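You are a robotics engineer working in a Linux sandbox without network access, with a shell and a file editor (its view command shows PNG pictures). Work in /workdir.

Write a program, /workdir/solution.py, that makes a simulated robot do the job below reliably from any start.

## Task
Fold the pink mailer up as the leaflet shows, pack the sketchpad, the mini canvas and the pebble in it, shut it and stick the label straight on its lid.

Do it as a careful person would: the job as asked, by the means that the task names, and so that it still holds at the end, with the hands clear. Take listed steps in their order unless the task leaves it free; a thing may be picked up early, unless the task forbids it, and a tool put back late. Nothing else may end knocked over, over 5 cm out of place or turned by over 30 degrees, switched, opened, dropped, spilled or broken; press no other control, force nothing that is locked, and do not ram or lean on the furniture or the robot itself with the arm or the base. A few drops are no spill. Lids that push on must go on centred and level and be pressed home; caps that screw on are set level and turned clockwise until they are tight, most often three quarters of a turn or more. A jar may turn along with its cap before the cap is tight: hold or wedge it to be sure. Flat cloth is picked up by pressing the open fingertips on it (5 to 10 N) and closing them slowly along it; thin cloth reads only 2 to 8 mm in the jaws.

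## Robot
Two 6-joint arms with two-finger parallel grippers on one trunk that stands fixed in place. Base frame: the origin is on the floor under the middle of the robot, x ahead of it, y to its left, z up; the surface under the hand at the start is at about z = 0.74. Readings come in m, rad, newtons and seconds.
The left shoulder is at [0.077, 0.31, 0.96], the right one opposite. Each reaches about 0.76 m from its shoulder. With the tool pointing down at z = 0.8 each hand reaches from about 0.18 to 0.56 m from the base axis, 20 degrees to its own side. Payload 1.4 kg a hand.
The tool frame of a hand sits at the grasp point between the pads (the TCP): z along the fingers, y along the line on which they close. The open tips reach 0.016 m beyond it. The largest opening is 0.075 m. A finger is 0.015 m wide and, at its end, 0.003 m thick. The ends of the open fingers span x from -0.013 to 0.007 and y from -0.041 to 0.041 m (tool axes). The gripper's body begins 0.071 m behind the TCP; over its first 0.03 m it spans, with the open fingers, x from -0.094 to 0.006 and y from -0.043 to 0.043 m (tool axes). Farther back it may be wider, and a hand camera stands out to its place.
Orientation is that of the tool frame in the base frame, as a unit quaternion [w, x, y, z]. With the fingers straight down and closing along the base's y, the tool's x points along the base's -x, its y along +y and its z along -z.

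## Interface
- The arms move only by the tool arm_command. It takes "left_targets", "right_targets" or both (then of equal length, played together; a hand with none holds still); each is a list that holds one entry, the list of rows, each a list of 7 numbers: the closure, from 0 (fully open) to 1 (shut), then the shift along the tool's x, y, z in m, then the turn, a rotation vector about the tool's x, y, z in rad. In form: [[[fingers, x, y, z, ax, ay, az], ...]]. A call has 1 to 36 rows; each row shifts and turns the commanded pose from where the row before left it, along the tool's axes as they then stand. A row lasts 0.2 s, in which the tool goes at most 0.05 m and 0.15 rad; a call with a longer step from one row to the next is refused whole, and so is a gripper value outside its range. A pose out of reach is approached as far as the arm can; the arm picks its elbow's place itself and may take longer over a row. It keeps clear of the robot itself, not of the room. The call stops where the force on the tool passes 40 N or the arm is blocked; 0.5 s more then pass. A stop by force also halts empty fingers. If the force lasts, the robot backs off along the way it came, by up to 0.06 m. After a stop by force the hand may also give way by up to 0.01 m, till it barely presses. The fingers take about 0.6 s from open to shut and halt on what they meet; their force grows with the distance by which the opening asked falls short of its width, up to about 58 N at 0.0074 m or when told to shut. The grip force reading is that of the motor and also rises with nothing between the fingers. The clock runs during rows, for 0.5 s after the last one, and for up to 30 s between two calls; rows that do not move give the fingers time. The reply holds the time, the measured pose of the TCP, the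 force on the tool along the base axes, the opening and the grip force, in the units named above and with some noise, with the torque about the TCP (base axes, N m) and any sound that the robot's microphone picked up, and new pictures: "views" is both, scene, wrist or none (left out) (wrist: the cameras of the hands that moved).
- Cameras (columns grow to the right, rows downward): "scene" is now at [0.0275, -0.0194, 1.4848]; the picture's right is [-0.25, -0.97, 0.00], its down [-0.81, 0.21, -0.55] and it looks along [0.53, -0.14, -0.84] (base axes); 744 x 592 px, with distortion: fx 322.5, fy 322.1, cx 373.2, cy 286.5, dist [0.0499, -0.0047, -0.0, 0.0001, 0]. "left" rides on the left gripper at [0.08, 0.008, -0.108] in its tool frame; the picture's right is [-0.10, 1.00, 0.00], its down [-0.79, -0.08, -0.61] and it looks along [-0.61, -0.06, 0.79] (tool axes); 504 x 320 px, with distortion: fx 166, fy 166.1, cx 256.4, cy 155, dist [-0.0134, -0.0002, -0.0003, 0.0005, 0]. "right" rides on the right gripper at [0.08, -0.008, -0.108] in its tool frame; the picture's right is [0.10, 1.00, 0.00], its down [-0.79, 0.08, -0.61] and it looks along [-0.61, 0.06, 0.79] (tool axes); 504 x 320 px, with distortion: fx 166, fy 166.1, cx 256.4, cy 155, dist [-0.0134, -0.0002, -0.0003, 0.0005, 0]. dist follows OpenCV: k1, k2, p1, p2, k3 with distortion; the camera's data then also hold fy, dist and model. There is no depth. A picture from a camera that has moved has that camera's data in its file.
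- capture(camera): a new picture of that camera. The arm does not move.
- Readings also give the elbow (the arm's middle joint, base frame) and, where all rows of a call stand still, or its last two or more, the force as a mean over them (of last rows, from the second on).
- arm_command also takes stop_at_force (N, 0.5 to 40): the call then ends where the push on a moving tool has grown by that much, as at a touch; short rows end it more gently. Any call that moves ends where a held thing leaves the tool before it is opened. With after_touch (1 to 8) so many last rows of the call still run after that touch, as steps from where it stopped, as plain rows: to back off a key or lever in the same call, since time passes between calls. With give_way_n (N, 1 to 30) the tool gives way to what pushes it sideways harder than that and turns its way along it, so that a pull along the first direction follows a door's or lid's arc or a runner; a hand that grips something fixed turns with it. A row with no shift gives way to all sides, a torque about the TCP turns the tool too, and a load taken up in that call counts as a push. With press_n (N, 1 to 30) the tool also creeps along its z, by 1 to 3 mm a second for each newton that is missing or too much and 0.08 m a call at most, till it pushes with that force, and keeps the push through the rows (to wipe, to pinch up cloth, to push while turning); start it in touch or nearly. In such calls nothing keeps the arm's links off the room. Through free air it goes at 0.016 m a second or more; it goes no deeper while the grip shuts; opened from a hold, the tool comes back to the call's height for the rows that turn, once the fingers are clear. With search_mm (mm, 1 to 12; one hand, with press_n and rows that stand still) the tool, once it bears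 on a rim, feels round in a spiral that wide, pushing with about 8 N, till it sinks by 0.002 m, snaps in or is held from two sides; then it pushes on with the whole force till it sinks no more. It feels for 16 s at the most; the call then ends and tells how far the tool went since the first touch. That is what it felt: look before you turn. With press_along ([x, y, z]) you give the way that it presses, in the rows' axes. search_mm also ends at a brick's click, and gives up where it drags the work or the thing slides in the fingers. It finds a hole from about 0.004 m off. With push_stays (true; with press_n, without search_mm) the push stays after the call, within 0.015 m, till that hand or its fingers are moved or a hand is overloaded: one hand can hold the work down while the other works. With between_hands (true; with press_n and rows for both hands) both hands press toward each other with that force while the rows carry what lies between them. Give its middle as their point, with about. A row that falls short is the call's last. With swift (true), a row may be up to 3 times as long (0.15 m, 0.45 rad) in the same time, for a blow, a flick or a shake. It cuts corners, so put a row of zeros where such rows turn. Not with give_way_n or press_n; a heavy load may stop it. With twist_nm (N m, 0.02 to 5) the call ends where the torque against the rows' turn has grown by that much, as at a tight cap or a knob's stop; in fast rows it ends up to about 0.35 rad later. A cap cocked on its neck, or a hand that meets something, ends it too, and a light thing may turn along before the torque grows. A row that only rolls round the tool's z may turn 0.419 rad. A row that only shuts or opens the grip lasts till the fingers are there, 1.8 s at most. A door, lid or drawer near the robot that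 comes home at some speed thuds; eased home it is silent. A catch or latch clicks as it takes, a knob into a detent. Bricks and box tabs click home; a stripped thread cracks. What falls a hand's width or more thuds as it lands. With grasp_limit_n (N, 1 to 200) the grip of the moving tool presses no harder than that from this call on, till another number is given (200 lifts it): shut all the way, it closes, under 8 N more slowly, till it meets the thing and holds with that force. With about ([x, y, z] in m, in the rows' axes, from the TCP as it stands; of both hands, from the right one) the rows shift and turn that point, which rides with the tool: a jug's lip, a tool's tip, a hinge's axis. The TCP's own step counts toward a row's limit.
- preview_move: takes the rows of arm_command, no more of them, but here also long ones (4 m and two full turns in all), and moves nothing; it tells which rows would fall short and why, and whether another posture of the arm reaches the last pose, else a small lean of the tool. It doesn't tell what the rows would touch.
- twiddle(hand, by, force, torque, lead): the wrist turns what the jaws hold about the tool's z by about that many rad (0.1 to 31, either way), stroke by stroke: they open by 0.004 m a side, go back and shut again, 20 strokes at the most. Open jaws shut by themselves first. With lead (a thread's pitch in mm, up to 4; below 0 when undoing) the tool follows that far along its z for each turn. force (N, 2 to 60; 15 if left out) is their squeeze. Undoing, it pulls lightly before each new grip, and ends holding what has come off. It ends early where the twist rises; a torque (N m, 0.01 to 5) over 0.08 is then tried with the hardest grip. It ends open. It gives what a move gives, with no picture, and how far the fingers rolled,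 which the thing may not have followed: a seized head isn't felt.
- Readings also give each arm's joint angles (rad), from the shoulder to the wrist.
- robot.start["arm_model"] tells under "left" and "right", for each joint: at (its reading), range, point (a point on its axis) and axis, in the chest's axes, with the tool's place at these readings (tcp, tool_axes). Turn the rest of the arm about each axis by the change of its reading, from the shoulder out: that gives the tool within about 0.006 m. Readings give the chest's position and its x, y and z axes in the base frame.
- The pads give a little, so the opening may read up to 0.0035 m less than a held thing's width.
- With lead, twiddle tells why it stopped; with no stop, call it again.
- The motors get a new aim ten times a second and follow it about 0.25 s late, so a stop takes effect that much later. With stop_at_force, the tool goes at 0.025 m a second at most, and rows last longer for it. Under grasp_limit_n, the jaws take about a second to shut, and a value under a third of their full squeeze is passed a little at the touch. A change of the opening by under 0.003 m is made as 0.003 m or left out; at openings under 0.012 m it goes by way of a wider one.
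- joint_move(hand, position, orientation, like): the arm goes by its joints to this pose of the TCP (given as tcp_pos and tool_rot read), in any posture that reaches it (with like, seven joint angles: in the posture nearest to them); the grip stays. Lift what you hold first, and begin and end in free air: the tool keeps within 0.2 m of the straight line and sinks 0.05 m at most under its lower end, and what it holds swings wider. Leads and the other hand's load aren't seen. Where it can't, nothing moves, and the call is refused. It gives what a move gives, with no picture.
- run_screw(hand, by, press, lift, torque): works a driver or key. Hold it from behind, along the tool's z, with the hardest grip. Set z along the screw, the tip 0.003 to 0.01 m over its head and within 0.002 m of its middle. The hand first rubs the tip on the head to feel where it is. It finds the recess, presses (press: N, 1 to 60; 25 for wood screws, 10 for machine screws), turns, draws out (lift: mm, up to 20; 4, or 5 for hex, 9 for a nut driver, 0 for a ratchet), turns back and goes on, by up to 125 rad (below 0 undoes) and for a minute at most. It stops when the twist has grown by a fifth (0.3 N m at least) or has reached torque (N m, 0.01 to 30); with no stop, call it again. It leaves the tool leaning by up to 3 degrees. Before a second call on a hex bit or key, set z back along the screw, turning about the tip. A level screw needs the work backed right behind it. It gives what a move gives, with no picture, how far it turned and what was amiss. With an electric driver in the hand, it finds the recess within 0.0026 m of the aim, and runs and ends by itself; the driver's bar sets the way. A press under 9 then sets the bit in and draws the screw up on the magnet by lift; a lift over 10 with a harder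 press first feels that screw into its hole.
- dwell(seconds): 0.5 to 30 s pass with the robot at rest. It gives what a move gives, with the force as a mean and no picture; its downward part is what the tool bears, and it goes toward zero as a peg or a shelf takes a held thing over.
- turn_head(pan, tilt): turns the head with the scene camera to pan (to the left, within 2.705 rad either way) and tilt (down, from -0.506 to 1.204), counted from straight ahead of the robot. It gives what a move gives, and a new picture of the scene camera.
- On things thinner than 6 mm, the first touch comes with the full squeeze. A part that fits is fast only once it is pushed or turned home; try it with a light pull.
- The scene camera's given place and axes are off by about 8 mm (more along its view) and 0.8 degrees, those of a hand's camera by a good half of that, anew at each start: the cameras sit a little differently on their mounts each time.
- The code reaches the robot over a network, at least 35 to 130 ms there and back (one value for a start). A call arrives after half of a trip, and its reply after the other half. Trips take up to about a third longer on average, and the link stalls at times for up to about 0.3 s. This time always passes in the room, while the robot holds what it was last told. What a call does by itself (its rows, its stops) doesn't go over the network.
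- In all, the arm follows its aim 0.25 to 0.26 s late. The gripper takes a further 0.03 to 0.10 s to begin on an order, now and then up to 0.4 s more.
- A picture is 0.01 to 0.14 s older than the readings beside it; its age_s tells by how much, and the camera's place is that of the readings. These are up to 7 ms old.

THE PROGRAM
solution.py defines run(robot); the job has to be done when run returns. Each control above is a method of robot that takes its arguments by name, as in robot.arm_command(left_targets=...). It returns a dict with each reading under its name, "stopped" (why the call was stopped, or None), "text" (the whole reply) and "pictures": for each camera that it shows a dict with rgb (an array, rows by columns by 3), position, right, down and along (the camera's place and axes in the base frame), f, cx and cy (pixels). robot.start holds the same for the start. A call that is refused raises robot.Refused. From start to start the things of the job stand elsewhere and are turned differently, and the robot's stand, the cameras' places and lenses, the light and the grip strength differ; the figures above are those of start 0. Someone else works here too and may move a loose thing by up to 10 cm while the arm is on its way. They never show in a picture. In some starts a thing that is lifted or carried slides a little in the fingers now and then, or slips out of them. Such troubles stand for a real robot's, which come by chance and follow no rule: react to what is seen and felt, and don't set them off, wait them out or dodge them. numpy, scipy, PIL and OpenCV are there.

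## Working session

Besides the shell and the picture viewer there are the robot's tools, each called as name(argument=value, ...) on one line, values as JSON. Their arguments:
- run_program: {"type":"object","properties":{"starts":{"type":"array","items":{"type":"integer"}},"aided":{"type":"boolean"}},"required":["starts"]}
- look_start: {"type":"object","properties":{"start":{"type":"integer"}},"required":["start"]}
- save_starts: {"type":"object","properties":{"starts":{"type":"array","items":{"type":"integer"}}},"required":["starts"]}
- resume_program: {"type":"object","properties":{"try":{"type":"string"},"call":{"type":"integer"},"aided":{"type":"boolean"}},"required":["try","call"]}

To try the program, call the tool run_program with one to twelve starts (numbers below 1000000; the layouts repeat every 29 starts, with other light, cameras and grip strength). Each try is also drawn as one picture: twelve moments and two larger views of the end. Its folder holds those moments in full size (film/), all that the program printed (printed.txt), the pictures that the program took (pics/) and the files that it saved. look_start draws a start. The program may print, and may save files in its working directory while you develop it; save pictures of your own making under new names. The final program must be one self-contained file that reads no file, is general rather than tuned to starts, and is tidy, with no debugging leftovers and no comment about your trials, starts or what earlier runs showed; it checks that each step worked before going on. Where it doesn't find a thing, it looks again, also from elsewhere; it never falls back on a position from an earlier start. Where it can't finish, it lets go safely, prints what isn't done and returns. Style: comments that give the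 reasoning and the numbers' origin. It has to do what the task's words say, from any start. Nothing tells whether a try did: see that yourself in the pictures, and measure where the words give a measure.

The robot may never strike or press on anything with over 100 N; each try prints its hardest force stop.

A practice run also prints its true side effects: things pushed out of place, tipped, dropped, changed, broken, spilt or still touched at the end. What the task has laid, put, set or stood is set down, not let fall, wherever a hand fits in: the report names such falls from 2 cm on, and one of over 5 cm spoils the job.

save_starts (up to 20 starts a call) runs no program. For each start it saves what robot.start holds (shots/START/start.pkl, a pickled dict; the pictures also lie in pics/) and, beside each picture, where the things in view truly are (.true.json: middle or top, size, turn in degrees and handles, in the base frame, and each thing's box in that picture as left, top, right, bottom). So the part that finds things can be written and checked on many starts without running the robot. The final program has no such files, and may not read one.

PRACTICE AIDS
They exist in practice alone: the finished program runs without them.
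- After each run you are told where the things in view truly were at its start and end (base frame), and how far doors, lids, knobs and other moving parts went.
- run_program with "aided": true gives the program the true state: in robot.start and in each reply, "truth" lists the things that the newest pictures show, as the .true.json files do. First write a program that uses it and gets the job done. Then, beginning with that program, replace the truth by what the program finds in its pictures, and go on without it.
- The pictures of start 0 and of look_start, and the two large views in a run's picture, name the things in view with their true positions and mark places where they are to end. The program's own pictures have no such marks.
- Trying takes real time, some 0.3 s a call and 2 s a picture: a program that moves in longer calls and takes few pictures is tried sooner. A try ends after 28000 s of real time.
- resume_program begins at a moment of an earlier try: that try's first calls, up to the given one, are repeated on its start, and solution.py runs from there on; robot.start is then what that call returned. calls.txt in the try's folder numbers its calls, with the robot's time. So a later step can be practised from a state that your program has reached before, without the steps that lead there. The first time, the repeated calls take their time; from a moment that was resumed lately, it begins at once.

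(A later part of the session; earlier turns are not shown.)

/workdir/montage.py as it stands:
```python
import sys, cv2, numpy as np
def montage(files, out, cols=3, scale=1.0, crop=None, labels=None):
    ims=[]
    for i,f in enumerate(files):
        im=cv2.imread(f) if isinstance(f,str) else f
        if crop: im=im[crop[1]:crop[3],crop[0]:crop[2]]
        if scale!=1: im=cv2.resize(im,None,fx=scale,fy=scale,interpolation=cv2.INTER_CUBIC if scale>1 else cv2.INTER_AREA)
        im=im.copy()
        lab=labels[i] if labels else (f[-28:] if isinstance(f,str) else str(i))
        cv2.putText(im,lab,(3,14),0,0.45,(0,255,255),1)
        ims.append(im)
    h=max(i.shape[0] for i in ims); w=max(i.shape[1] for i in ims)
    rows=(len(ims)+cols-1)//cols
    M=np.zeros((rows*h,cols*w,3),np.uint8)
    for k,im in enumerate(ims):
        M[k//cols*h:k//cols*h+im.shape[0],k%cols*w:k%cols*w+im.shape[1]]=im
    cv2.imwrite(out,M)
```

```bash
cd /workdir; cat src/kin.py src/motion.py src/model.py
```

```text
import collections
import math
import numpy as np
import cv2
from scipy.spatial.transform import Rotation as Rot

def unit(v):
    v = np.asarray(v, float)
    return v / np.linalg.norm(v)

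def rot(v):
    return cv2.Rodrigues(np.asarray(v, float))[0]

def rotvec(R):
    return Rot.from_matrix(R).as_rotvec()

def pose(R=None, p=(0, 0, 0)):
    T = np.eye(4)
    if R is not None:
        T[:3, :3] = R
    T[:3, 3] = p
    return T

def inv(T):
    return pose(T[:3, :3].T, -T[:3, :3].T @ T[:3, 3])

def apply(T, P):
    return np.asarray(P, float) @ T[:3, :3].T + T[:3, 3]

def axes(z, x=None, y=None):
    z = unit(z)
    if x is not None:
        x = unit(np.asarray(x, float) - z * np.dot(x, z)); y = np.cross(z, x)
    else:
        y = unit(np.asarray(y, float) - z * np.dot(y, z)); x = np.cross(y, z)
    return np.column_stack([x, y, z])

class Chain:
    USED = [0, 1, 3, 4, 5, 6]
    def __init__(self, m, chest):
        self.at = np.array(m['at'])[self.USED]
        self.lim = np.array(m['range'])[self.USED]
        self.pt = apply(chest, np.array(m['point'])[self.USED])
        self.ax = np.array(m['axis'])[self.USED] @ chest[:3, :3].T
        self.ax /= np.linalg.norm(self.ax, axis=1)[:, None]
        A = np.array(m['tool_axes']).T
        self.T0 = chest @ pose(axes(A[:, 2], x=A[:, 0]), m['tcp'])
    def fk(self, q, full=False):
        T = np.eye(4); pts = []; axs = []
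        for a, p, d in zip(self.ax, self.pt, q - self.at):
            pts.append(T[:3, :3] @ p + T[:3, 3]); axs.append(T[:3, :3] @ a)
            R = rot(a * d)
            T = T @ pose(R, p - R @ p)
        T = T @ self.T0
        return (T, np.array(pts), np.array(axs)) if full else T
    def jac(self, q):
        T, pts, axs = self.fk(q, True)
        return T, np.vstack([np.cross(axs, T[:3, 3] - pts).T, axs.T])
    def ik(self, G, q, n=40):
        q = np.array(q, float)
        W = np.array([1, 1, 1, .2, .2, .2])
        for _ in range(n):
            T, J = self.jac(q)
            e = np.r_[G[:3, 3] - T[:3, 3], cv2.Rodrigues(G[:3, :3] @ T[:3, :3].T)[0].ravel()] * W
            if np.linalg.norm(e) < 2e-5: break
            J = J * W[:, None]
            d = J.T @ np.linalg.solve(J @ J.T + (1e-5 + .05 * e @ e) * np.eye(6), e)
            q = np.clip(q + d * min(1, .5 / np.abs(d).max()), self.lim[:, 0], self.lim[:, 1])
        return q, np.linalg.norm(e)

def sin(a): return math.sin(math.radians(a))
def cos(a): return math.cos(math.radians(a))
def polar(r, a):
    return np.array([r * cos(a), r * sin(a)])

class Unreachable(Exception):
    pass

STIFF = np.array([80., 80., 80., 10., 10., 10.])
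DEAD = np.array([.004, .011, .009, .005, .007, .006])
OPEN = 0.075
TIP = np.array([.001, 0, .016])
HAND = np.array([[-.044, 0, -.166], [-.044, 0, -.125], [-.044, 0, -.085], [.08, 0, -.108], [-.022, 0, -.04], [-.003, 0, 0]])
BALLS = np.array([.06, .05, .04, .063, .047, .044, .047, .05, .022, .03, .006])

def read_pose(r, side):
    w, x, y, z = r[side + '_tool_rot']
    return pose(Rot.from_quat([x, y, z, w]).as_matrix(), r[side + '_tcp_pos'])

def between(A, B, u):
    return pose(A[:3, :3] @ rot(u * rotvec(A[:3, :3].T @ B[:3, :3])), A[:3, 3] + u * (B[:3, 3] - A[:3, 3]))

def steps(A, B, shift, turn):
    return max(1, math.ceil(np.linalg.norm(B[:3, 3] - A[:3, 3]) / shift - 1e-6),
               math.ceil(np.linalg.norm(rotvec(A[:3, :3].T @ B[:3, :3])) / turn - 1e-6))

class Way:
    """A waypoint: the pose of one point of the hand, the jaws' opening and the force wanted there."""
    def __init__(self, tip, at, grip, push=(0, 0, 0), speed=0.2, turn=0.65, wait=0):
        self.tip, self.at, self.grip = tip, np.asarray(at, float), grip
        self.push, self.speed, self.turn, self.wait = np.asarray(push, float), speed, turn, wait

    @property
    def tcp(self):
        return self.tip @ pose(p=-self.at)

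def way(F, tip, cam, lean=(0, 0), finger=None, gap=OPEN, grip=None, push=(0, 0, 0), back=0, **pace):
    lx, ly = np.radians(lean)
    R = rot([0, lx, 0]) @ rot([-ly, 0, 0]) @ axes([0, 0, -1], x=cam)
    side = 0 if finger is None else np.sign(R[:, 1] @ finger)
    return Way(F @ pose(R, tip), TIP + [0, side * gap / 2, -back], gap if grip is None else grip,
               F[:3, :3] @ np.asarray(push, float), **pace)

def pair(F, a, b, cam, lean, share=0, grip=None, push=(0, 0, 0), **pace):
    """The waypoint with one fingertip at a and the other at b; the push acts at that share of the way from a to b."""
    a, b = np.asarray(a, float), np.asarray(b, float)
    gap, line = np.linalg.norm(b - a), unit(b - a)
    R = axes(np.cross(line, cam) * -np.sign(np.cross(line, cam)[2]), x=np.cross(np.cross(line, cam), line))
    R = R @ rot([0, -np.radians(np.dot(lean, unit(np.r_[R[:2, 0], 0]))), 0])
    return Way(F @ pose(R, a + share * (b - a)), TIP + [0, (share - .5) * gap * np.sign(R[:, 1] @ line), 0],
               gap if grip is None else grip, F[:3, :3] @ np.asarray(push, float), **pace)

class Arm:
    def __init__(self, side, start):
        self.side = side
        self.chain = Chain(start['arm_model'][side], pose(np.array(start['chest axes']).T, start['chest position']))
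        self.error, self.slack = np.eye(4), np.array([.006] * 3 + [.05] * 3)
        self.mount, self.offsets = mount_of(start, side), []
        self.read(start)
        self.rebase(self.T, self.q, self.opening)

    def read(self, r):
        self.T = read_pose(r, self.side) @ self.error
        self.q = np.array(r[self.side + '_joint angles'])[Chain.USED]
        self.force = np.array(r[self.side + '_force'])
        self.opening = r[self.side + '_opening']
        self.squeeze = r[self.side + '_finger_force']

    def rebase(self, T, q, grip):
        self.cmd, self.q_aim, self.lead = T.copy(), q.copy(), np.zeros(6)
        self.aim = Way(T @ pose(p=TIP), TIP, grip)

    def correct(self, change):
        """The hand has been seen to lie off by this much (tool axes) from where it was thought to be."""
        self.error, self.chain.T0 = self.error @ change, self.chain.T0 @ change
        self.T, self.cmd = self.T @ change, self.cmd @ change
        self.aim.tip = self.aim.tcp @ change @ pose(p=self.aim.at)

    def solve(self, T, q):
        q, miss = self.chain.ik(T, q)
        if miss > 5e-4:
            raise Unreachable('%s hand: %s' % (self.side, np.round(T[:3, 3], 3)))
        return q

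    def posture(self, T):
        """Joint angles for T with the elbow up and the wrist unflipped."""
        q = self.chain.at
        for u in (.33, .67):
            q, _ = self.chain.ik(between(self.chain.T0, T, u), q, 6)
        return self.solve(T, q)

    def balls(self, q):
        """Centres of the balls (radii BALLS) that stand for forearm, wrist, gripper and camera."""
        T, p, _ = self.chain.fk(q, True)
        return np.vstack([p[2], (2 * p[2] + p[3]) / 3, (p[2] + 2 * p[3]) / 3, p[3], p[4], apply(T, HAND)])

    def body_gap(self, q):
        P = self.balls(q)[3:]
        P[:, 1] = -abs(P[:, 1])
        shelf = np.linalg.norm(np.maximum(0, np.maximum([-1, -.461, .847] - P, P - [.201, .461, .86])), axis=1)
        return (shelf - [.063, .047, .044, .047, .009, -.002, .018, -.01]).min()

    def give(self, q, at, push):
        """How far the joints yield (rad) when the tool point at pushes with push."""
        T, J = self.chain.jac(q)
        return (np.cross(J[3:].T, T[:3, :3] @ at) + J[:3].T) @ push / STIFF

    def check(self, w, q, other):
        q = self.solve(w.tcp, q)
        qc = q + self.give(q, w.at, w.push)
        if min((qc - self.chain.lim[:, 0]).min(), (self.chain.lim[:, 1] - qc).min()) < .04:
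            raise Unreachable('joint limit')
        if self.body_gap(qc) < .008:
            raise Unreachable('trunk')
        apart = np.linalg.norm(self.balls(q)[:, None] - other.balls(other.q_aim)[None], axis=2)
        if (apart - BALLS[:, None] - BALLS).min() < .005:
            raise Unreachable('other arm')
        return q

    def plan(self, ways):
        """-> list of (opening, commanded pose), and the state at the end."""
        out, q, last, A, grip = [], self.q_aim, self.cmd, self.aim, self.aim.grip
        lead = np.clip(self.lead + 2 * (q - self.q), -DEAD, DEAD)
        for B in ways:
            n = max(min(steps(T, B.tip, B.speed * .2, B.turn * .2) for T in (A.tip, A.tcp @ pose(p=B.at))),
                    math.ceil(abs(B.grip - A.grip) / .03), math.ceil(np.linalg.norm(B.push - A.push) / 8))
            for u in np.arange(1, n + 1) / n:
                T = between(A.tip, B.tip, u) @ pose(p=-(A.at + u * (B.at - A.at)))
                q1 = self.solve(T, q)
                lead = np.clip(lead + 3 * (q1 - q), -DEAD, DEAD)
                q = q1
                give = self.give(q, A.at + u * (B.at - A.at), A.push + u * (B.push - A.push))
                qc = np.clip(q + lead + give, self.chain.lim[:, 0] + .01, self.chain.lim[:, 1] - .01)
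                C = self.chain.fk(qc) @ inv(self.chain.fk(q)) @ T
                g = A.grip + u * (B.grip - A.grip)
                if u == 1 or min(abs(g - grip), abs(g - B.grip)) >= .004:
                    grip = g
                m = steps(last, C, .048, .145)
                out += [(grip, between(last, C, (k + 1) / m)) for k in range(m)]
                last = C
            out += [out[-1]] * B.wait
            A = B
        return out, (A, q, lead)

class Rig:
    def __init__(self, robot):
        self.robot = robot
        self.reply = robot.start
        self.rehearsing = False
        self.left, self.right = Arm('left', robot.start), Arm('right', robot.start)
        self.arms = (self.left, self.right)

    def note(self, r):
        self.reply = r
        for a in self.arms:
            a.read(r)
        return r

    def play(self, plans, squeeze=None):
        n = max(len(p[0]) for p in plans.values())
        for i in range(0, n, 36):
            kw = {'grasp_limit_n': squeeze} if squeeze else {}
            for a, (seq, _) in plans.items():
                rows = []
                for k in range(i, min(n, i + 36)):
                    g, C = seq[min(k, len(seq) - 1)]
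                    D = a.error @ inv(a.cmd) @ C @ inv(a.error)
                    rows.append([float(np.clip(1 - g / OPEN, 0, 1))] + D[:3, 3].tolist() + rotvec(D[:3, :3]).tolist())
                    a.cmd = C
                kw[a.side + '_targets'] = [rows]
            r = self.note(self.robot.arm_command(**kw))
            if r['stopped'] or 'out of reach' in r['text']:
                for a in plans:
                    a.rebase(a.T, a.q, plans[a][1][0].grip); trace(self, a)
                if 'left the tool' in (r['stopped'] or ''):
                    print('SLIP'); return r
                raise Unreachable(r['stopped'] or r['text'][r['text'].index('out of reach'):][:160])
        for a, (_, state) in plans.items():
            a.aim, a.q_aim, a.lead = state
            trace(self, a)
        return r

    def other(self, arm):
        return self.left if arm is self.right else self.right

    def feasible(self, step, *args):
        """Goes through a step without moving, and tells whether all its waypoints are within reach."""
        saved = [(a.q_aim, a.opening) for a in self.arms], self.rehearsing
        self.rehearsing = True
        try:
            step(self, *args)
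            return True
        except Unreachable as e:
            self.why = str(e)
            return False
        finally:
            for a, state in zip(self.arms, saved[0]):
                a.q_aim, a.opening = state
            self.rehearsing = saved[1]

    def first(self, step, options):
        """Carries a step out with the first of the argument lists that is within reach."""
        for args in options:
            if self.feasible(step, *args):
                if not self.rehearsing: print(step.__name__, [a.side if isinstance(a, Arm) else a for a in args])
                return step(self, *args)
            if self.robot.fake and not self.rehearsing: print('  no', [a for a in args if not isinstance(a, Arm)], self.why)
        raise Unreachable(step.__name__ + ': ' + self.why)

    def move(self, arm, *ways, squeeze=None):
        if self.rehearsing:
            for w in ways:
                arm.q_aim, arm.opening = arm.check(w, arm.q_aim, self.other(arm)), 2 * abs(w.at[1])
            return
        return self.play({arm: arm.plan(ways)}, squeeze)

    def jump(self, arm, W):
        T = W.tcp
        if self.rehearsing:
            arm.q_aim = arm.check(W, arm.posture(T), self.other(arm))
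            return
        q, told = arm.posture(T), T @ inv(arm.error)
        x, y, z, w = Rot.from_matrix(told[:3, :3]).as_quat()
        self.note(self.robot.joint_move(hand=arm.side, position=told[:3, 3].tolist(), orientation=[w, x, y, z],
                                        like=np.insert(q, 2, 0).tolist()))
        arm.rebase(T, q, arm.aim.grip)
        trace(self, arm)

TABLE = 0.74
CARD = 0.003

def panels():
    """name: (parent, a point of the crease, the way the panel extends from it, free edges as chains of points), in mm."""
    corner = lambda x, y, r: [(x - r + r * cos(a), y - r + r * sin(a)) for a in (0, 22.5, 45, 67.5, 90)]
    mirrored = lambda chain: [(-x, y) for x, y in chain[::-1]]
    notch = [(10 * cos(a), -122 + 10 * sin(a)) for a in (0, 30, 60)]
    front = [(90, -122)] + notch
    tuck = [(77.5, 236.6)] + corner(77.5, 295, 20)
    out = {'base': (None, (0, 0), (0, 1), [[p] for p in ((93.1, -59), (93.1, 59), (-93.1, 59), (-93.1, -59))]),
           'front': ('base', (0, -59), (0, -1), [[(90, -59)], front + [(0, -112)] + mirrored(front), [(-90, -59)]]),
           'back': ('base', (0, 59), (0, 1), [[p] for p in ((90, 59), (90, 121.5), (-90, 121.5), (-90, 59))]),
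           'lid': ('back', (0, 121.5), (0, 1), [[p] for p in ((82, 121.5), (82, 236.6), (-82, 236.6), (-82, 121.5))]),
           'tuck': ('lid', (0, 236.6), (0, 1), [tuck + mirrored(tuck)])}
    ear = [(90, 61), (145.7, 61), (145.7, 104), (122, 120), (90, 120)]
    wing = [(82, 125), (100, 133), (117, 146), (130, 160), (137, 174), (137, 212), (82, 230)]
    for s in (-1, 1):
        for name, parent, x, chains in [
                ('front ear', 'front', 90, [[(x, -y) for x, y in ear]]), ('back ear', 'back', 90, [ear]),
                ('outer', 'base', 93.1, [[(93.1, -60.5), (156.3, -60.5)], [(156.3, 60.5), (93.1, 60.5)]]),
                ('top', ('outer', s), 156.3, [[p] for p in ((156.3, -60.5), (163.1, -56), (163.1, 56), (156.3, 60.5))]),
                ('inner', ('top', s), 163.1, [[(163.1, -56), (225.2, -54), (225.2, 54), (163.1, 56)]]),
                ('wing', 'lid', 82, [wing])]:
            out[name, s] = (parent, (s * x, 0), (s, 0), [[(s * px, py) for px, py in c] for c in chains])
    return out

PANELS = panels()
NAMES = list(PANELS)
OUTLINES = [np.vstack(p[3]) / 1000 for p in PANELS.values()]
SLOTS = [[(s * x, t * y) for x, y in ((85, 20), (85, 44), (88.5, 44), (88.5, 20), (85, 20))] for s in (-1, 1) for t in (-1, 1)]

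def inside(P, outline):
    """Which of the points lie within the polygon (by counting crossings)."""
    a, b = outline, np.roll(outline, 1, axis=0)
    x, y = P[:, :1], P[:, 1:2]
    crosses = (a[:, 1] > y) != (b[:, 1] > y)
    return (crosses & (x < a[:, 0] + (y - a[:, 1]) * (b[:, 0] - a[:, 0]) / (b[:, 1] - a[:, 1] + 1e-12))).sum(axis=1) % 2 == 1

def edge_samples(step=.004):
    """Points along all cut edges: their panel, their place on the flat blank and the normal that leaves the card."""
    panel, place, normal = [], [], []
    for i, name in enumerate(NAMES):
        for chain in SLOTS if name == 'base' else PANELS[name][3]:
            chain = np.array(chain) / 1000
            for a, b in zip(chain, chain[1:]):
                count = round(np.linalg.norm(b - a) / step - .2)
                n = unit([b[1] - a[1], a[0] - b[0]])
                if inside(((a + b) / 2 + .001 * n)[None], chain if name == 'base' else OUTLINES[i])[0] != (name == 'base'):
                    n = -n
                for u in (np.arange(count) + 1) / (count + 1):
                    panel.append(i), place.append([*(a + u * (b - a)), 0]), normal.append([*n, 0])
    return np.array(panel), np.array(place), np.array(normal)

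def panel_poses(angles):
    """The pose of each panel's middle plane in the mailer's frame, for the creases' angles (degrees, in the order of NAMES)."""
    poses = {}
    for (name, (parent, point, way_out, _)), angle in zip(PANELS.items(), angles):
        R = rot(np.radians(angle) * np.array([way_out[1], -way_out[0], 0.]))
        p = np.array([*point, 0]) / 1000
        poses[name] = poses[parent] @ pose(R, p - R @ p) if parent else pose(p=[0, 0, CARD / 2])
    return np.array(list(poses.values()))

def on_table(x, y, yaw):
    return pose(rot([0, 0, math.radians(yaw)]), [x, y, TABLE])
```

```bash
cd /workdir; cat src/sight.py src/dev.py; cat mk.sh d.sh dry.py lg.sh last.py
```

```text
class View:
    """A picture with its camera."""
    def __init__(self, picture):
        self.rgb = np.asarray(picture['rgb'], np.float32)
        self.pose = pose(axes(picture['along'], x=picture['right']), picture['position'])
        self.focal = np.array([picture['f'], picture.get('fy', picture['f'])])
        self.centre = np.array([picture['cx'], picture['cy']])
        self.dist = np.array(picture.get('dist', np.zeros(5)), float)
        soft = cv2.GaussianBlur(self.rgb, (0, 0), .8)
        self.grey = soft.mean(axis=2)
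        self.magenta = soft[..., 0] + soft[..., 2] - 2 * soft[..., 1]
        self.hue = self.magenta / (3 * self.grey + 20)

    def pixels(self, P):
        """Where points, given in the camera's frame, show in the picture."""
        p = np.clip(P[..., :2] / np.maximum(P[..., 2:], .01), -2.5, 2.5)
        r = (p * p).sum(axis=-1, keepdims=True)
        return self.centre + self.focal * p * (1 + self.dist[0] * r + self.dist[1] * r * r)

    def rays(self, uv):
        p = d = (np.asarray(uv, float) - self.centre) / self.focal
        for _ in range(5):
            r = (p * p).sum(axis=-1, keepdims=True)
            p = d / (1 + self.dist[0] * r + self.dist[1] * r * r)
        return np.concatenate([p, np.ones_like(p[..., :1])], axis=-1)

    def sample(self, image, uv):
        uv = uv.astype(np.float32)
        return cv2.remap(image, uv[..., 0], uv[..., 1], cv2.INTER_LINEAR, borderMode=cv2.BORDER_REPLICATE)

    def holds(self, uv, margin=3):
        return ((uv > margin) & (uv < np.array(self.grey.shape[::-1]) - 1 - margin)).all(axis=-1)

PINK = 0.07
EDGE_PANEL, EDGE_PLACE, EDGE_NORMAL = edge_samples()

def first_hit(poses, rays):
    """How far along each ray from the camera the nearest panel lies (poses in the camera's frame)."""
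    depth = np.full(len(rays), np.inf)
    for T, outline in zip(poses, OUTLINES):
        t = T[:3, 3] @ T[:3, 2] / (rays @ T[:3, 2] + 1e-12)
        hit = (t > .02) & (t < depth)
        hit[hit] = inside((t[hit, None] * rays[hit] - T[:3, 3]) @ T[:3, :2], outline)
        depth[hit] = t[hit]
    return depth

def edges_in_view(view, poses):
    """The samples that should show as a border of pink: (indices, places on the face turned to the camera, image normals)."""
    T = poses[EDGE_PANEL]
    put = lambda P: np.einsum('nij,nj->ni', T[:, :3, :3], P) + T[:, :3, 3]
    sight = put(EDGE_PLACE)
    facing = -(T[:, :3, 2] * sight).sum(axis=1) / np.linalg.norm(sight, axis=1)
    place = EDGE_PLACE + np.sign(facing)[:, None] * [0, 0, CARD / 2]
    P = put(place)
    uv = view.pixels(P)
    along = view.pixels(put(place + .001 * np.cross(EDGE_NORMAL, [0, 0, 1]))) - uv
    across = view.pixels(put(place + .001 * EDGE_NORMAL)) - uv
    normal = along[:, ::-1] * [1, -1] / (np.linalg.norm(along, axis=1, keepdims=True) + 1e-9)
    normal *= np.sign((normal * across).sum(axis=1, keepdims=True))
    free = first_hit(poses, P / P[:, 2:]) > P[:, 2] - .002
    open_beyond = np.isinf(first_hit(poses, view.rays(uv + 2 * normal))) | (EDGE_PANEL == 0)
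    cut_shows = ((view.pixels(put(2 * EDGE_PLACE - place)) - uv) * normal).sum(axis=1) > 1.2
    keep = np.flatnonzero((P[:, 2] > .04) & view.holds(uv) & free & (open_beyond | cut_shows) & (abs(facing) > .08))
    return keep, place[keep], normal[keep]

def borders(view, uv, normal, reach):
    """Looks along each normal for the nearest place where pink ends; -> distances in px (nan: none, or hidden by a hand)."""
    offsets = np.arange(-reach - 2, reach + 2.5, .5)
    line = uv[:, None] + offsets[:, None] * normal[:, None]
    magenta, hue, grey = (view.sample(image, line) for image in (view.magenta, view.hue, view.grey))
    fall = magenta[:, 2:-6] - magenta[:, 6:-2]
    before, after = hue[:, :-8], np.minimum(hue[:, 6:-2], hue[:, 8:])
    peak = np.zeros_like(fall, bool)
    peak[:, 1:-1] = (fall[:, 1:-1] >= fall[:, :-2]) & (fall[:, 1:-1] > fall[:, 2:])
    good = peak & (before > PINK) & (after < .62 * before) & (fall > 8) & view.holds(line[:, 4:-4])
    best = np.where(good, abs(offsets[4:-4]), np.inf).argmin(axis=1).clip(1, fall.shape[1] - 2)
    rows = np.arange(len(uv))
    a, b, c = (fall[rows, best + k] for k in (-1, 0, 1))
    found = offsets[4 + best] + .25 * (a - c) / np.minimum(a - 2 * b + c, -1e-6)
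    return np.where(good[rows, best], found, np.nan)

def align(view, poses_for, sigma, reaches=(28, 28, 20, 14, 9, 6, 4, 3)):
    """Finds the changes (of spread sigma) that lay the model's edges on the picture's.

    poses_for(changes) gives the panels in the camera's frame. """
    x, active = np.zeros(len(sigma)), np.flatnonzero(sigma)
    for reach in reaches:
        keep, place, normal = edges_in_view(view, poses_for(x))
        if len(keep) < 20:
            return Fit(x, sigma, 0, 0, None)
        def image(x):
            T = poses_for(x)[EDGE_PANEL[keep]]
            return view.pixels(np.einsum('nij,nj->ni', T[:, :3, :3], place) + T[:, :3, 3])
        uv = image(x)
        gap = borders(view, uv, normal, reach)
        seen = np.isfinite(gap)
        J = np.column_stack([((image(x + .01 * sigma[k] * np.eye(len(x))[k]) - uv) * normal).sum(axis=1) * 100 for k in active])[seen]
        step, scale = np.zeros(len(active)), reach / 2
        for _ in range(6):
            weight = 1 / (1 + ((gap[seen] - J @ step) / scale) ** 2) ** 2 / (scale ** 2 * 4 + 1)
            H = J.T @ (weight[:, None] * J) + np.eye(len(active))
            step = np.linalg.solve(H, J.T @ (weight * gap[seen]) - x[active] / sigma[active])
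            scale = max(.8 * scale, .7)
        x[active] += step * sigma[active]
    spread = sigma.copy()
    spread[active] *= np.sqrt(np.diag(np.linalg.inv(H)))
    hits = np.zeros(len(keep), bool)
    hits[seen] = abs(gap[seen] - J @ step) < 1.3
    uv = image(x)
    # Where neither pink nor the green table lies on the card's side of an edge, an arm hides it.
    misses = ~hits & (abs(view.sample(view.hue, (uv - 1.5 * normal)[None])[0]) > .045)
    return Fit(x, spread, hits.sum(), misses.sum(), (keep, uv, hits, misses))

Fit = collections.namedtuple('Fit', 'change spread hits misses info')

def cover(view, poses):
    """Pink pixels less green ones within the model's silhouette."""
    mask = np.zeros(view.hue.shape, np.uint8)
    for T, outline in zip(poses, OUTLINES):
        ring = np.concatenate([np.linspace(a, b, 4, endpoint=False) for a, b in zip(outline, np.roll(outline, -1, axis=0))])
        cv2.fillPoly(mask, [np.round(4 * view.pixels(ring @ T[:3, :2].T + T[:3, 3])).astype(np.int32)], 1, shift=2)
    hue = view.hue[mask > 0]
    return (hue > PINK).sum() - (hue < -.045).sum()

def finger_offset(view, tool, opening):
    """Where the camera really sits on its hand: the shift (tool axes) that lays the fingers' outline on the picture.

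    Returns the shift and the share of the outline that was found."""
    # The outline of a finger's last 20 mm as its camera sees it: (x, distance from the pad's plane, z) in mm.
    chain = np.array(FINGER) / 1000
    place, along = [], []
    for side in (-1, 1):
        points = chain * [1, side, 1] + [0, side * opening / 2, 0]
        for a, b, count in zip(points, points[1:], FINGER_N):
            place += [a + u * (b - a) for u in (np.arange(count) + .5) / count]
            along += [side * unit(b - a)] * count
    place, along, to_camera = np.array(place), np.array(along), inv(view.pose) @ tool
    image = lambda shift, P=place: view.pixels(apply(to_camera, P - shift))
    normal = (image(0, place + .001 * along) - image(0))[:, ::-1] * [1, -1]
    normal /= np.linalg.norm(normal, axis=1, keepdims=True)
    light = np.log(view.grey + 10)
    rise = lambda uv, n: view.sample(light, uv + n) - view.sample(light, uv - n)
    # A coarse search over image shifts first, since the mount may be off by more than a fingertip's width.
    grid = np.mgrid[-10:10.5:.5, -10:10.5:.5].reshape(2, -1).T
    best = grid[np.minimum(rise(image(0) + grid[:, None], normal), .3).sum(axis=1).argmax()]
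    shift, offsets = np.zeros(3), np.arange(-2.5, 2.6, .1)
    for _ in range(4):
        uv = image(shift) + best
        line = uv[:, None] + offsets[:, None] * normal[:, None]
        slope = view.sample(view.grey, line + .7 * normal[:, None]) - view.sample(view.grey, line - .7 * normal[:, None])
        gap = offsets[slope.argmax(axis=1)]
        weight = (slope.max(axis=1) > 6) / (1 + gap ** 2) ** 2
        J = np.column_stack([((image(shift + 1e-4 * e) - image(shift)) * normal).sum(axis=1) * 1e4 for e in np.eye(3)])
        shift = shift + np.linalg.solve(J.T @ (weight[:, None] * J) + 4e3 * np.eye(3), J.T @ (weight * (gap + normal @ best)))
        best = np.zeros(2)
    return shift, (weight > .5).mean(), (uv, weight > .5, gap)

FINGER = [(-20, .7, -1), (-4, .3, 14.5), (6.5, .25, 16), (6.5, 3.1, 16), (6.5, 6.8, -4)]
FINGER_N = (8, 5, 3, 10)

def shift(x):
    return pose(rot(x[3:6]), x[:3])

class Mailer:
    """What is known of the mailer: its place on the table and its creases' angles."""
    def __init__(self, x, y, yaw):
        self.place, self.angle = np.array([x, y, yaw], float), dict.fromkeys(NAMES, 0.)

    @property
    def frame(self):
        return on_table(*self.place)

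    def fit(self, view, hand, mount, slack, slide, loose, guesses):
        """Fits place, angles and the camera's own error; of the guesses for the angles, the best one wins."""
        sigma = np.r_[slack, slide, slide, 400 * slide, 0, [loose.get(name, 1.5) for name in NAMES[1:]]]
        best = None
        for guess in guesses:
            angles = np.array([guess.get(name, self.angle[name]) for name in NAMES], float)
            def poses_for(x):
                return inv(hand @ shift(x) @ mount) @ on_table(*self.place + x[6:9]) @ panel_poses(angles + x[9:])
            fit = align(view, poses_for, sigma)
            score = fit.hits - fit.misses + cover(view, poses_for(fit.change)) / 15
            if best is None or score > best[0]:
                best = score, fit, angles
        return best[1:]

def look(G, arm, slide=.004, loose={}, guesses=({},)):
    """Takes a picture with a hand's camera and brings that hand's error and the mailer up to date."""
    if G.rehearsing or G.robot.fake:
        return True
    view = View(G.robot.capture(camera=arm.side)['pictures'][arm.side])
    told = view.pose @ inv(arm.mount)
    if arm.opening > .03 and len(arm.offsets) < 5:
        offset, share, _ = finger_offset(view, told, arm.opening)
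        if share > .9:
            arm.offsets.append(offset)
    mount = pose(p=np.median(arm.offsets, axis=0) if arm.offsets else (0, 0, 0)) @ arm.mount
    box = G.box
    fit, angles = box.fit(view, told @ arm.error, mount, arm.slack, slide, loose, guesses)
    good = fit.hits > 50 and fit.misses < fit.hits
    if good:
        arm.correct(shift(fit.change))
        arm.slack = np.array([.002] * 3 + [.015] * 3)
        box.place += fit.change[6:9]
        box.angle = dict(zip(NAMES, angles + fit.change[9:]))
        box.spread = dict(zip(NAMES, fit.spread[9:]))
    trace_look(G, arm, view, fit, loose, good)
    return good
import pickle
_LOG=open('log.txt','w')
def print(*a):
    _LOG.write(' '.join(str(x) for x in a)+'\n'); _LOG.flush()
import time
_T0=time.time()
def f3(v, k=1000): return '[' + ' '.join('%.0f' % (k * x) for x in v) + ']'
_TR=open('trace.pkl','wb')
BULK=np.array([[x,y,z] for x in (-.094,.006) for y in (-.043,.043) for z in (-.071,-.101)]+[[x,y,z] for x in (.06,.1) for y in (-.025,.025) for z in (-.09,-.125)])
def trace(rig,a):
    o=rig.left if a is rig.right else rig.right; aim=a.aim.tcp
    pickle.dump(dict(side=a.side,t=rig.reply['t'],cmd=a.cmd,aim=aim,T=a.T,q=a.q,qa=a.q_aim,F=a.force,M=rig.reply[a.side+'_moment'],push=a.aim.push,lead=a.lead),_TR); _TR.flush()
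    low=apply(aim,BULK)[:,2].min(); tip=apply(a.T,a.aim.at); M=rig.robot.mailer() if 'pink mailer' in rig.robot.tr else np.eye(4); R=M[:3,:3].T
    snd=[l for l in rig.reply['text'].split('\n') if not l.startswith(('t:','left_','right_','chest','head','left joints','right joints'))]
    print(' .%d'%rig.robot.n,a.side[0],f3(apply(inv(M),tip)),'e',f3(R@(tip-a.aim.tip[:3,3])),f3(R@rotvec(a.T[:3,:3]@aim[:3,:3].T),57.3),'F',f3(R@a.force,1),'g%.1f/%.0f'%(a.opening*1000,a.squeeze),'LOW %.3f'%low if low<.748 else '',' '.join(snd)[:150])
class Rec:
    """Logs every call and reply (without pixels)."""
    def __init__(S,robot):
        S._r=robot; S.start=robot.start; S.Refused=robot.Refused; S._f=open('rec.pkl','wb'); S.tr={}; S.n=0; S._log('start',{},robot.start)
        S.fake=type(robot).__name__=='Fake'
    def _log(S,n,k,r):
        d={a:b for a,b in r.items() if a!='pictures'}
        d['pictures']={c:{a:b for a,b in p.items() if a!='rgb'} for c,p in r.get('pictures',{}).items()}
        for t in r.get('truth') or []: S.tr[t['name']]=t
        S.fresh={TRUE[t['name'][12:]] for t in r.get('truth') or [] if t['name'][12:] in TRUE}
        pickle.dump((n,k,d),S._f); S._f.flush()
    def __getattr__(S,n):
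        f=getattr(S._r,n)
        def g(**k):
            r=f(**k); S.n+=1; S._log(n,k,r); return r
        return g
    def mailer(S):
        m=S.tr['pink mailer']; return pose(rot([0,0,math.radians(m['yaw'])]),[m['centre'][0],m['centre'][1],0.74])
    def angles(S,*cams):
        o={}
        for c in cams or ('scene',):
            for t in S.capture(camera=c).get('truth',[]):
                if 'now' in t: o[''.join(w[0] for w in t['name'][12:].split()).upper()]=round(t['now'])
                if t['name']=='pink mailer': o['m']='%s/%s/%s'%(f3(t['centre']),t['yaw'],t['tilt'])
        return ' '.join('%s=%s'%kv for kv in sorted(o.items()) if kv[1]!=0)
DOWN = axes([0,0,-1], x=[-1,0,0])

def _say(G,txt,*cams):
    if not G.rehearsing: print(txt,G.robot.angles(*cams))
Rig.say=_say
def park(G,A):
    s=1 if A is G.left else -1
    G.jump(A,way(np.eye(4),[.3,s*.42,.93],(-1,0,0)))
def guarded(f):
    def run(robot):
        try: f(robot)
        except Unreachable as e: print('STOP',e)
        print('real %.0f'%(time.time()-_T0))
    return run
def lift_off(G,A,h=.18):
    d=A.T[:3,:3].T@[0,0,h/5]
    if not G.robot.fake: G.note(G.robot.arm_command(**{A.side+'_targets':[[[float(np.clip(1-A.opening/OPEN,0,1)),*d.tolist(),0,0,0]]*5]}))

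TRUE={'front wall':'front','back wall':'back','lid':'lid','tuck flap':'tuck'}
for _w,_s in(('left',-1),('right',1)):
    for _a,_b in {'front ear':'front ear','back ear':'back ear','outer wall':'outer','wall top':'top','inner wall':'inner','lid wing':'wing'}.items(): TRUE[_w+' '+_a]=(_b,_s)
def short(n): return n if isinstance(n,str) else 'LR'[n[1]>0]+''.join(w[0] for w in n[0].split())
def true_angles(G): return {TRUE[k[12:]]:t['now'] for k,t in G.robot.tr.items() if k[12:] in TRUE and 'now' in t}
def mount_of(start,side):
    if start.get('t',0)==0 and side in start['pictures']: return inv(read_pose(start,side))@View(start['pictures'][side]).pose
    return np.array(MOUNTS[side])
def trace_look(G,arm,view,fit,loose,good):
    ta=true_angles(G); m=G.robot.tr.get('pink mailer'); b=G.box
    d='' if m is None else 'dm[%.0f %.0f %.0f]'%((b.place[0]-m['centre'][0])*1000,(b.place[1]-m['centre'][1])*1000,b.place[2]-m['yaw'])
    fresh=G.robot.fresh
    print('look%d'%G.robot.n,'s' if arm is None else arm.side[0],'' if good else 'BAD','%d/%d'%(fit.hits,fit.misses),d,'' if arm is None else 'E'+f3(arm.error[:3,3])+f3(rotvec(arm.error[:3,:3]),57.3),
          ' '.join('%s=%.0f'%(short(n),b.angle[n])+('(%.0f)'%ta[n] if n in fresh else '') for n in NAMES[1:] if n in loose or (n in fresh and abs(ta[n]-b.angle[n])>5)))
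    im=cv2.resize(view.rgb[...,::-1].astype(np.uint8),None,fx=1.5,fy=1.5,interpolation=cv2.INTER_CUBIC)
    if fit.info:
        for p,h,ms in zip(*fit.info[1:]): cv2.circle(im,tuple(np.round(((p+.5)*1.5-.5)*16).astype(int).tolist()),16,(0,255,255) if h else (0,0,255) if ms else (255,0,0),-1,cv2.LINE_AA,4)
    cv2.imwrite('look%03d.jpg'%G.robot.n,im)
def from_truth(G,**angles):
    G.robot.angles('scene'); m=G.robot.tr['pink mailer']; G.box=Mailer(*m['centre'][:2],m['yaw'])
    for k,v in angles.items():
        for n in NAMES:
            if short(n)==k or short(n)[1:]==k: G.box.angle[n]=v
    if not G.robot.fake: G.box.angle.update(true_angles(G))
MOUNTS={'left': [[-0.09759, -0.78486, -0.61194, 0.08115], [0.99523, -0.07753, -0.05929, 0.00749], [-0.00091, -0.6148, 0.78868, -0.10753], [0.0, 0.0, 0.0, 1.0]], 'right': [[0.0964, -0.78617, -0.61044, 0.08009], [0.99534, 0.07689, 0.05815, -0.00848], [0.00122, -0.61321, 0.78992, -0.10788], [0.0, 0.0, 0.0, 1.0]]}
STATE=None
_MK=open('marks.pkl','wb')
def _mark(G,name):
    if G.rehearsing: return
    n=G.robot.n+G.robot.base
    arms=[{k:(vars(v) if k=='aim' else v) for k,v in vars(a).items() if k!='chain'} for a in G.arms]
    extra={k:v for k,v in vars(G).items() if k not in('robot','reply','left','right','arms','box','rehearsing')}
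    pickle.dump(dict(name=name,n=n,arms=arms,box=vars(G.box),extra=extra,tr=G.robot.tr),_MK); _MK.flush(); print('MARK',name,n)
Rig.mark=_mark
def begin(robot,base=0):
    robot=Rec(robot); robot.base=STATE['n'] if STATE else base
    if STATE and robot.fake:
        for d in STATE['arms']:
            f=robot._r; f.T[d['side']]=d['cmd']@inv(d['error']); f.q[d['side']]=f.ch[d['side']].ik(f.T[d['side']],d['q'])[0]
    G=Rig(robot)
    if STATE:
        for a,d in zip(G.arms,STATE['arms']):
            vars(a).update(d); a.aim=Way(None,TIP,0); vars(a.aim).update(d['aim']); a.chain.T0=a.chain.T0@a.error
        G.box=Mailer(0,0,0); vars(G.box).update(STATE['box']); vars(G).update(STATE['extra']); robot.tr=dict(STATE['tr'],**({} if robot.fake else robot.tr))
    return G
#!/bin/bash
# development build; optional argument RUN:mark embeds that checkpoint
cd /workdir
cat src/kin.py src/motion.py src/model.py src/sight.py src/dev.py src/fold.py exp.py > solution.py
[ $# = 1 ] && python3 - "$1" <<'P'
import sys,glob,pickle,base64
r,name=sys.argv[1].split(':'); run=glob.glob('runs/%s_*'%r)[0]; f=open(run+'/marks.pkl','rb'); got=None
while True:
    try: m=pickle.load(f)
    except EOFError: break
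    if m['name']==name: got=m
open('solution.py','a').write('\nimport base64\nSTATE=pickle.loads(base64.b64decode(%r))\n'%base64.b64encode(pickle.dumps(got)).decode())
print('resume',run[5:],'call',got['n'])
P
python3 -m py_compile solution.py && echo built
#!/bin/bash
cd /workdir; for s in "$@"; do echo "dry $s"; python3 dry.py $s 2>&1 | grep -E "FAIL|tight|BODY|ARMS|Error|Unreach|line" | cut -c1-150| head -${N:-6}; grep LOW log.txt | cut -c1-120 | head -3; done
"""Kinematics-only stand-in for the robot: checks reach of a program offline."""
import sys, pickle, json, numpy as np
exec(open('src/kin.py').read())
def truth(i):
    t={}
    for c in ['scene','left','right']:
        for x in json.load(open(f'shots/{i}/pics/000_{c}.true.json'))['things']: t[x['name']]=x
    import os
    if os.environ.get('MAILER'):
        x,y,a=map(float,os.environ['MAILER'].split(',')); t['pink mailer']['centre'][:2]=[x,y]; t['pink mailer']['yaw']=a
    return list(t.values())
RAD=np.array([.05,.05,.06,.05,.04,.063,.044,.047,.047,.05,.022,.03,.006])
RADB=np.array([.063,.044,.047,.047,.009,-.002,.018,-.01])
def spheres(ch,q):
    T,p,a=ch.fk(q,True); sh,el,wr,yw=p[1],p[2],p[3],p[4]
    return np.array([sh+(el-sh)*u for u in (.3,.6)]+[el]+[el+(wr-el)*u for u in (.33,.66)]+[wr,apply(T,[-.044,0,-.166]),yw]+list(apply(T,[[-.044,0,-.125],[-.044,0,-.085],[.08,0,-.108],[-.022,0,-.04],[-.003,0,0]])))
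def arm_gap(ch,q):
    A,B=spheres(ch['left'],q['left']),spheres(ch['right'],q['right'])
    return (np.linalg.norm(A[:,None]-B[None],axis=2)-RAD[:,None]-RAD[None]).min()
def body_gap(ch,q):
    P=spheres(ch,q)[5:]; P[:,1]=-abs(P[:,1]); lo=np.array([-1,-.461,.847]); hi=np.array([.201,.461,.86])
    d1=np.linalg.norm(np.maximum(0,np.maximum(lo-P,P-hi)),axis=1)
    d2=np.hypot(np.maximum(0,np.hypot(P[:,0]-.06,P[:,1]+.3)-.086),np.maximum(0,np.maximum(.88-P[:,2],P[:,2]-.938)))
    return (np.minimum(np.minimum(d1,d2),np.hypot(P[:,0],P[:,1])-.08)-RADB).min()
class Fake:
    class Refused(Exception): pass
    def __init__(S,i,verbose=True):
        S.start=pickle.load(open(f'shots/{i}/start.pkl','rb')); S.start['truth']=truth(i); r=S.start
        chest = pose(np.array(r['chest axes']).T, r['chest position'])
        S.ch={s:Chain(r['arm_model'][s],chest) for s in ('left','right')}
        S.q={s:S.ch[s].at.copy() for s in S.ch}; S.T={s:S.ch[s].fk(S.q[s]) for s in S.ch}
        S.n=0; S.v=verbose; S.g={'left':0,'right':0}
    def reply(S,stopped=None):
        r=dict(S.start); r['stopped']=stopped; r['text']=''; r['t']=S.n
        for s in S.ch:
            x,y,z,w=Rot.from_matrix(S.T[s][:3,:3]).as_quat()
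            r[s+'_tcp_pos']=S.T[s][:3,3].tolist(); r[s+'_tool_rot']=[w,x,y,z]
            r[s+'_joint angles']=np.insert(S.q[s],2,0).tolist()
        return r
    def arm_command(S,left_targets=None,right_targets=None,stop_at_force=None,**k):
        S.n+=1; stopped=None
        for s,rows in (('left',left_targets),('right',right_targets)):
            if not rows: continue
            worst=0; margin=9; cb=ca=9
            for row in rows[0]:
                S.T[s]=S.T[s]@pose(rot(row[4:]),row[1:4])
                S.q[s],e=S.ch[s].ik(S.T[s],S.q[s]); worst=max(worst,e)
                m=np.minimum(S.q[s]-S.ch[s].lim[:,0],S.ch[s].lim[:,1]-S.q[s]); margin=min(margin,m.min())
                o=0.0375*(1-row[0])
                if stop_at_force and apply(S.T[s],[[0,o,.016],[0,-o,.016]])[:,2].min()<0.741: stopped='force'; break
                cb=min(cb,body_gap(S.ch[s],S.q[s])); ca=min(ca,arm_gap(S.ch,S.q))
            _,pts,_=S.ch[s].fk(S.q[s],True)
            if S.v: sys.stdout.write('%d %s tcp %s q %s wrist %s %s\n'%(S.n,s[0],np.round(S.T[s][:3,3],3),np.round(S.q[s],2),np.round(pts[3],2),'FAIL %.3f'%worst if worst>1e-3 else ('tight' if margin<.1 else '')+(' BODY %.3f'%cb if cb<.015 else '')+(' ARMS %.3f'%ca if ca<.015 else '')))
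        return S.reply(stopped)
    def joint_move(S,hand,position,orientation,like=None):
        w,x,y,z=orientation; S.T[hand]=pose(Rot.from_quat([x,y,z,w]).as_matrix(),position); S.q[hand]=S.ch[hand].ik(S.T[hand],np.array(like)[Chain.USED])[0]; S.n+=1
        return S.reply()
    def capture(S,**k): return S.reply()
    def dwell(S,**k): return S.reply()
    def turn_head(S,**k): return S.reply()
    def preview_move(S,**k): return S.reply()
if __name__=='__main__':
    g={}; exec(open('solution.py').read(),g); g['run'](Fake(int(sys.argv[1])))
#!/bin/bash
cd /workdir; r=${R:-$(ls -d runs/*|tail -1)}; cut -c1-${W:-130} $r/log.txt | tail -n ${1:-200}
"""last.py N [cols] [scale] [filter]: montage of the newest run's last N pictures"""
import sys,glob,os
from montage import montage
a=sys.argv[1:]+[None]*4; r=os.environ.get('R') or sorted(glob.glob('runs/*'))[-1]
f=[x for x in sorted(glob.glob(r+'/pics/*.png')) if (a[3] or '') in x]
montage(f[-int(a[0]):],'m1.png',int(a[1] or 2),float(a[2] or 1))
```

resume_program(try="034_start7", call=163, aided=true)

```text
start 7: the program ran to its end; ended at 379 s after 41 calls; force stops 0; side effects: mailer right back ear is still touched; mailer left inner is still touched; picture: runs/038_start7/film.png
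truly, at the start (base frame, m): pink mailer middle [0.429, -0.146, 0.741], turned -77.0 degrees; sketchpad middle [0.447, 0.382, 0.754], turned -40.0 degrees; pink mailer inside top [0.433, -0.145, 0.743], turned -77.0 degrees; mini canvas middle [0.537, 0.363, 0.754], turned -124.0 degrees; pebble middle [0.487, 0.3, 0.755], turned 52.0 degrees; label middle [0.614, 0.251, 0.821], turned -128.0 degrees; pink mailer left front ear middle [0.316, -0.053, 0.741], turned to -0.0 degrees (shut 90.0, open 0.0); pink mailer left wall top middle [0.394, 0.01, 0.741], turned to 0.0 degrees (shut 90.0, open 0.0); pink mailer left inner wall middle [0.386, 0.043, 0.741], turned to 0.0 degrees (shut 90.0, open 0.0); pink mailer left outer wall middle [0.401, -0.024, 0.741], turned to -0.0 degrees (shut 90.0, open 0.0); pink mailer front wall middle [0.341, -0.166, 0.741], turned to 0.0 degrees (shut 90.0, open 0.0); pink mailer left back ear middle [0.49, -0.013, 0.741], turned to 0.0 degrees (shut 90.0, open 0.0); pink mailer back wall middle [0.518, -0.126, 0.741], turned to -0.0 degrees (shut 90.0, open 0.0); pink mailer right front ear middle [0.368, -0.279, 0.741], turned to -0.0 degrees (shut 90.0, open 0.0); pink mailer left lid wing middle [0.581, -0.003, 0.741], turned to 0.0 degrees (shut 90.0, open 0.0); pink mailer right outer wall middle [0.457, -0.268, 0.741], turned to -0.0 degrees (shut 90.0, open 0.0)
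truly, at the end (base frame, m): pink mailer middle [0.402, -0.101, 0.766], turned -126.0 degrees; pink mailer inside top [0.405, -0.104, 0.767], turned -126.0 degrees; pebble middle [0.487, 0.3, 0.755], turned 52.0 degrees; pink mailer right back ear middle [0.373, -0.208, 0.774], turned to 73.4 degrees (shut 90.0, open 0.0); pink mailer left inner wall middle [0.451, -0.035, 0.862], turned to 70.9 degrees (shut 90.0, open 0.0); pink mailer left front ear middle [0.405, -0.002, 0.829], turned to 77.8 degrees (shut 90.0, open 0.0); pink mailer right wall top middle [0.313, -0.222, 0.77], turned to 0.8 degrees (shut 90.0, open 0.0); pink mailer right outer wall middle [0.332, -0.197, 0.755], turned to 40.4 degrees (shut 90.0, open 0.0); pink mailer right inner wall middle [0.298, -0.242, 0.793], turned to 18.8 degrees (shut 90.0, open 0.0); pink mailer left wall top middle [0.469, -0.01, 0.852], turned to 28.1 degrees (shut 90.0, open 0.0); pink mailer right front ear middle [0.297, -0.15, 0.779], turned to 80.2 degrees (shut 90.0, open 0.0); pink mailer right lid wing middle [0.391, -0.258, 0.853], turned to -1.4 degrees (shut 90.0, open 0.0); pink mailer left outer wall middle [0.463, -0.019, 0.82], turned to 52.5 degrees (shut 90.0, open 0.0); pink mailer back wall middle [0.45, -0.146, 0.796], turned to 79.0 degrees (shut 90.0, open 0.0); pink mailer lid middle [0.451, -0.175, 0.88], turned to -1.0 degrees (shut 90.0, open 0.0); pink mailer front wall middle [0.336, -0.061, 0.79], turned to 53.1 degrees (shut 90.0, open 0.0)
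truly, parts that move: pink mailer left front ear turns from 90 (shut) to 0 (open) degrees: -0 at the start, -0 to 90.1 on the way, 77.8 at the end; pink mailer left wall top turns from 90 (shut) to 0 (open) degrees: 0 at the start, 0 to 57.4 on the way, 28.1 at the end; pink mailer left inner wall turns from 90 (shut) to 0 (open) degrees: 0 at the start, 0 to 129.5 on the way, 70.9 at the end; pink mailer left outer wall turns from 90 (shut) to 0 (open) degrees: -0 at the start, -0 to 90.5 on the way, 52.5 at the end; pink mailer front wall turns from 90 (shut) to 0 (open) degrees: 0 at the start, 0 to 92 on the way, 53.1 at the end; pink mailer left back ear turns from 90 (shut) to 0 (open) degrees: 0 at the start, 0 to 90.1 on the way, 80.4 at the end; pink mailer back wall turns from 90 (shut) to 0 (open) degrees: -0 at the start, -0 to 92.3 on the way, 79 at the end; pink mailer right front ear turns from 90 (shut) to 0 (open) degrees: -0 at the start, -0 to 89.4 on the way, 80.2 at the end
```

```bash
cd /workdir; ./lg.sh; python3 last.py 12 3 1
```

```text
raise_wall ['right', 1, 1, 25, -42, 98, True]
 .2 r [95 55 136] e [0 -3 -6] [-0 -1 -0] F [-1 -0 -1] g45.0/0  
 .3 r [95 59 111] e [1 -1 -1] [-0 -0 -0] F [-0 -0 -0] g45.0/0  
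look4 r  205/76 dm[-0 0 -0] E[-1 -1 -0][-1 1 -1] back=37(38) Rbe=79(80)
 .5 r [95 72 86] e [-0 -0 0] [0 0 -0] F [-0 -0 0] g45.0/0  
 .6 r [90 18 38] e [-2 -2 6] [0 0 0] F [2 -2 15] g2.1/56  
stroke BW=92 FW=35 LBE=88 RBE=89 RFE=80 RIW=19 ROW=42 RWT=1 m=[399 -121 741]/-127.0/0
hold_ear ['left', -1, -33]
 .8 l [-91 -43 143] e [2 -0 5] [1 -0 -0] F [-0 0 0] g0.0/43  
 .9 l [-92 -15 97] e [1 -0 1] [-0 0 -0] F [0 -1 0] g45.2/0  
look10 l  163/125 dm[-1 -4 0] E[5 6 5][-0 3 -1] front=36 back=92 Lbe=88 Lo=39
 .11 l [-82 16 41] e [3 -1 6] [-0 -0 -1] F [1 0 15] g1.9/56  
 .12 r [99 -23 129] e [-1 -1 1] [0 -0 0] F [0 -1 -2] g30.0/0  
handed BW=92 LBE=89 LFE=77 LIW=21 LOW=39 LWT=1 RFE=80 RIW=19 RLW=-1 m=[403 -123 742]/-127.0/0
capture ['right', 1, 6]
 .14 r [102 -70 131] e [2 1 -0] [0 0 -1] F [0 -1 -1] g30.0/0  
 .15 r [101 -104 90] e [1 -0 -2] [-0 -0 -0] F [-1 -1 1] g66.1/0  
look16 r  231/57 dm[-2 -2 -1] E[-0 0 -0][-1 -1 -1] front=35 back=91(92) Rfe=79(80) Rbe=87
 .17 r [100 -81 60] e [3 2 -4] [0 -1 -0] F [1 -2 2] g66.3/1  
start LBE=89 LFE=77 LIW=21 LOW=39 LWT=1 RFE=80 RIW=19 ROW=42 RWT=1 m=[404 -123 741]/-127.0/0
 .19 r [98 -40 62] e [3 -5 0] [-1 -1 0] F [0 -2 10] g66.1/0  
one LBE=89 LFE=80 LIW=21 LOW=39 LWT=1 RBE=88 RFE=87 RIW=19 ROW=42 RWT=1 m=[404 -123 741]/-127.0/0
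 .21 r [96 -5 58] e [2 -3 -4] [-1 -0 0] F [0 2 18] g61.0/0  
both LBE=89 LFE=88 LIW=21 LOW=39 LWT=1 RBE=88 RFE=89 RIW=19 ROW=42 RWT=1 m=[404 -123 741]/-127.0/0
 .23 l [-92 -30 111] e [-1 -0 -1] [-0 -0 0] F [-0 1 -1] g29.8/0  
alone LFE=88 LIW=21 LWT=1 RBE=88 RFE=89 RIW=19 RLW=-1 ROW=42 RWT=1 m=[406 -123 741]/-127.0/0
MARK alone 188
roll_side ['left', -1, -0.012, -25]
 .26 l [-214 -14 152] e [-1 -2 -2] [-0 0 0] F [1 -2 -1] g29.8/0  
 .27 l [-188 -15 139] e [1 -3 -7] [-1 -0 0] F [0 -2 -0] g58.0/0  
look28 l  187/94 dm[-8 -2 -2] E[2 4 2][1 2 -2] front=91(92) back=90(91) Lo=38 Li=22(21)
 .29 l [-41 -18 67] e [-4 -2 -5] [-1 1 0] F [-1 1 3] g58.0/0  
level LBE=90 LFE=90 LIW=78 LOW=90 LWT=26 RBE=88 RFE=89 RIW=19 ROW=42 RWT=1 m=[406 -123 741]/-127.0/0
MARK level 193
 .31 l [-77 -25 22] e [0 0 0] [0 0 0] F [0 -0 -0] g20.1/5  stopped in row 9 (left hand): the held thing left the tool; the command
SLIP
down LBE=90 LFE=90 LIW=130 LOW=90 LWT=37 RBE=88 RFE=88 RIW=19 ROW=42 RWT=1 m=[406 -124 742]/-128.0/0
 .33 l [-86 -25 17] e [3 -9 -5] [-2 -1 0] F [1 -0 7] g8.4/49  
shut LBE=90 LFE=90 LIW=124 LOW=90 LWT=56 RBE=88 RFE=88 RIW=19 ROW=42 RWT=1 m=[403 -125 741]/-129.0/0
MARK shut 197
 .35 l [-83 -28 14] e [4 -12 -8] [-3 -1 0] F [1 -2 16] g8.4/48  
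pushed LBE=90 LFE=90 LIW=122 LOW=90 LWT=57 RBE=88 RFE=88 RIW=19 ROW=42 RWT=1 m=[403 -125 741]/-129.0/0
 .37 l [-81 -21 43] e [0 -3 -7] [-1 -0 -1] F [-0 -0 -2] g12.9/3  
eased LBE=90 LFE=90 LIW=123 LOW=90 LWT=52 RBE=87 RFE=86 RIW=19 ROW=41 RWT=1 m=[407 -121 752]/-130.0/6
 FW=90 LBE=90 LFE=90 LIW=123 LOW=90 LWT=52 RBE=87 RFE=86 RIW=19 RLW=-1 ROW=41 RWT=1 m=[408 -121 752]/-130.0/7
 .40 l [-70 -40 137] e [1 -2 -4] [-0 -0 -0] F [1 -1 -0] g29.8/0  
off BW=79 LBE=80 LFE=78 LIW=71 LOW=53 LWT=28 RBE=73 RFE=80 RIW=19 RLW=-1 ROW=40 RWT=1 m=[402 -101 766]/-126.0/15
real 78
```

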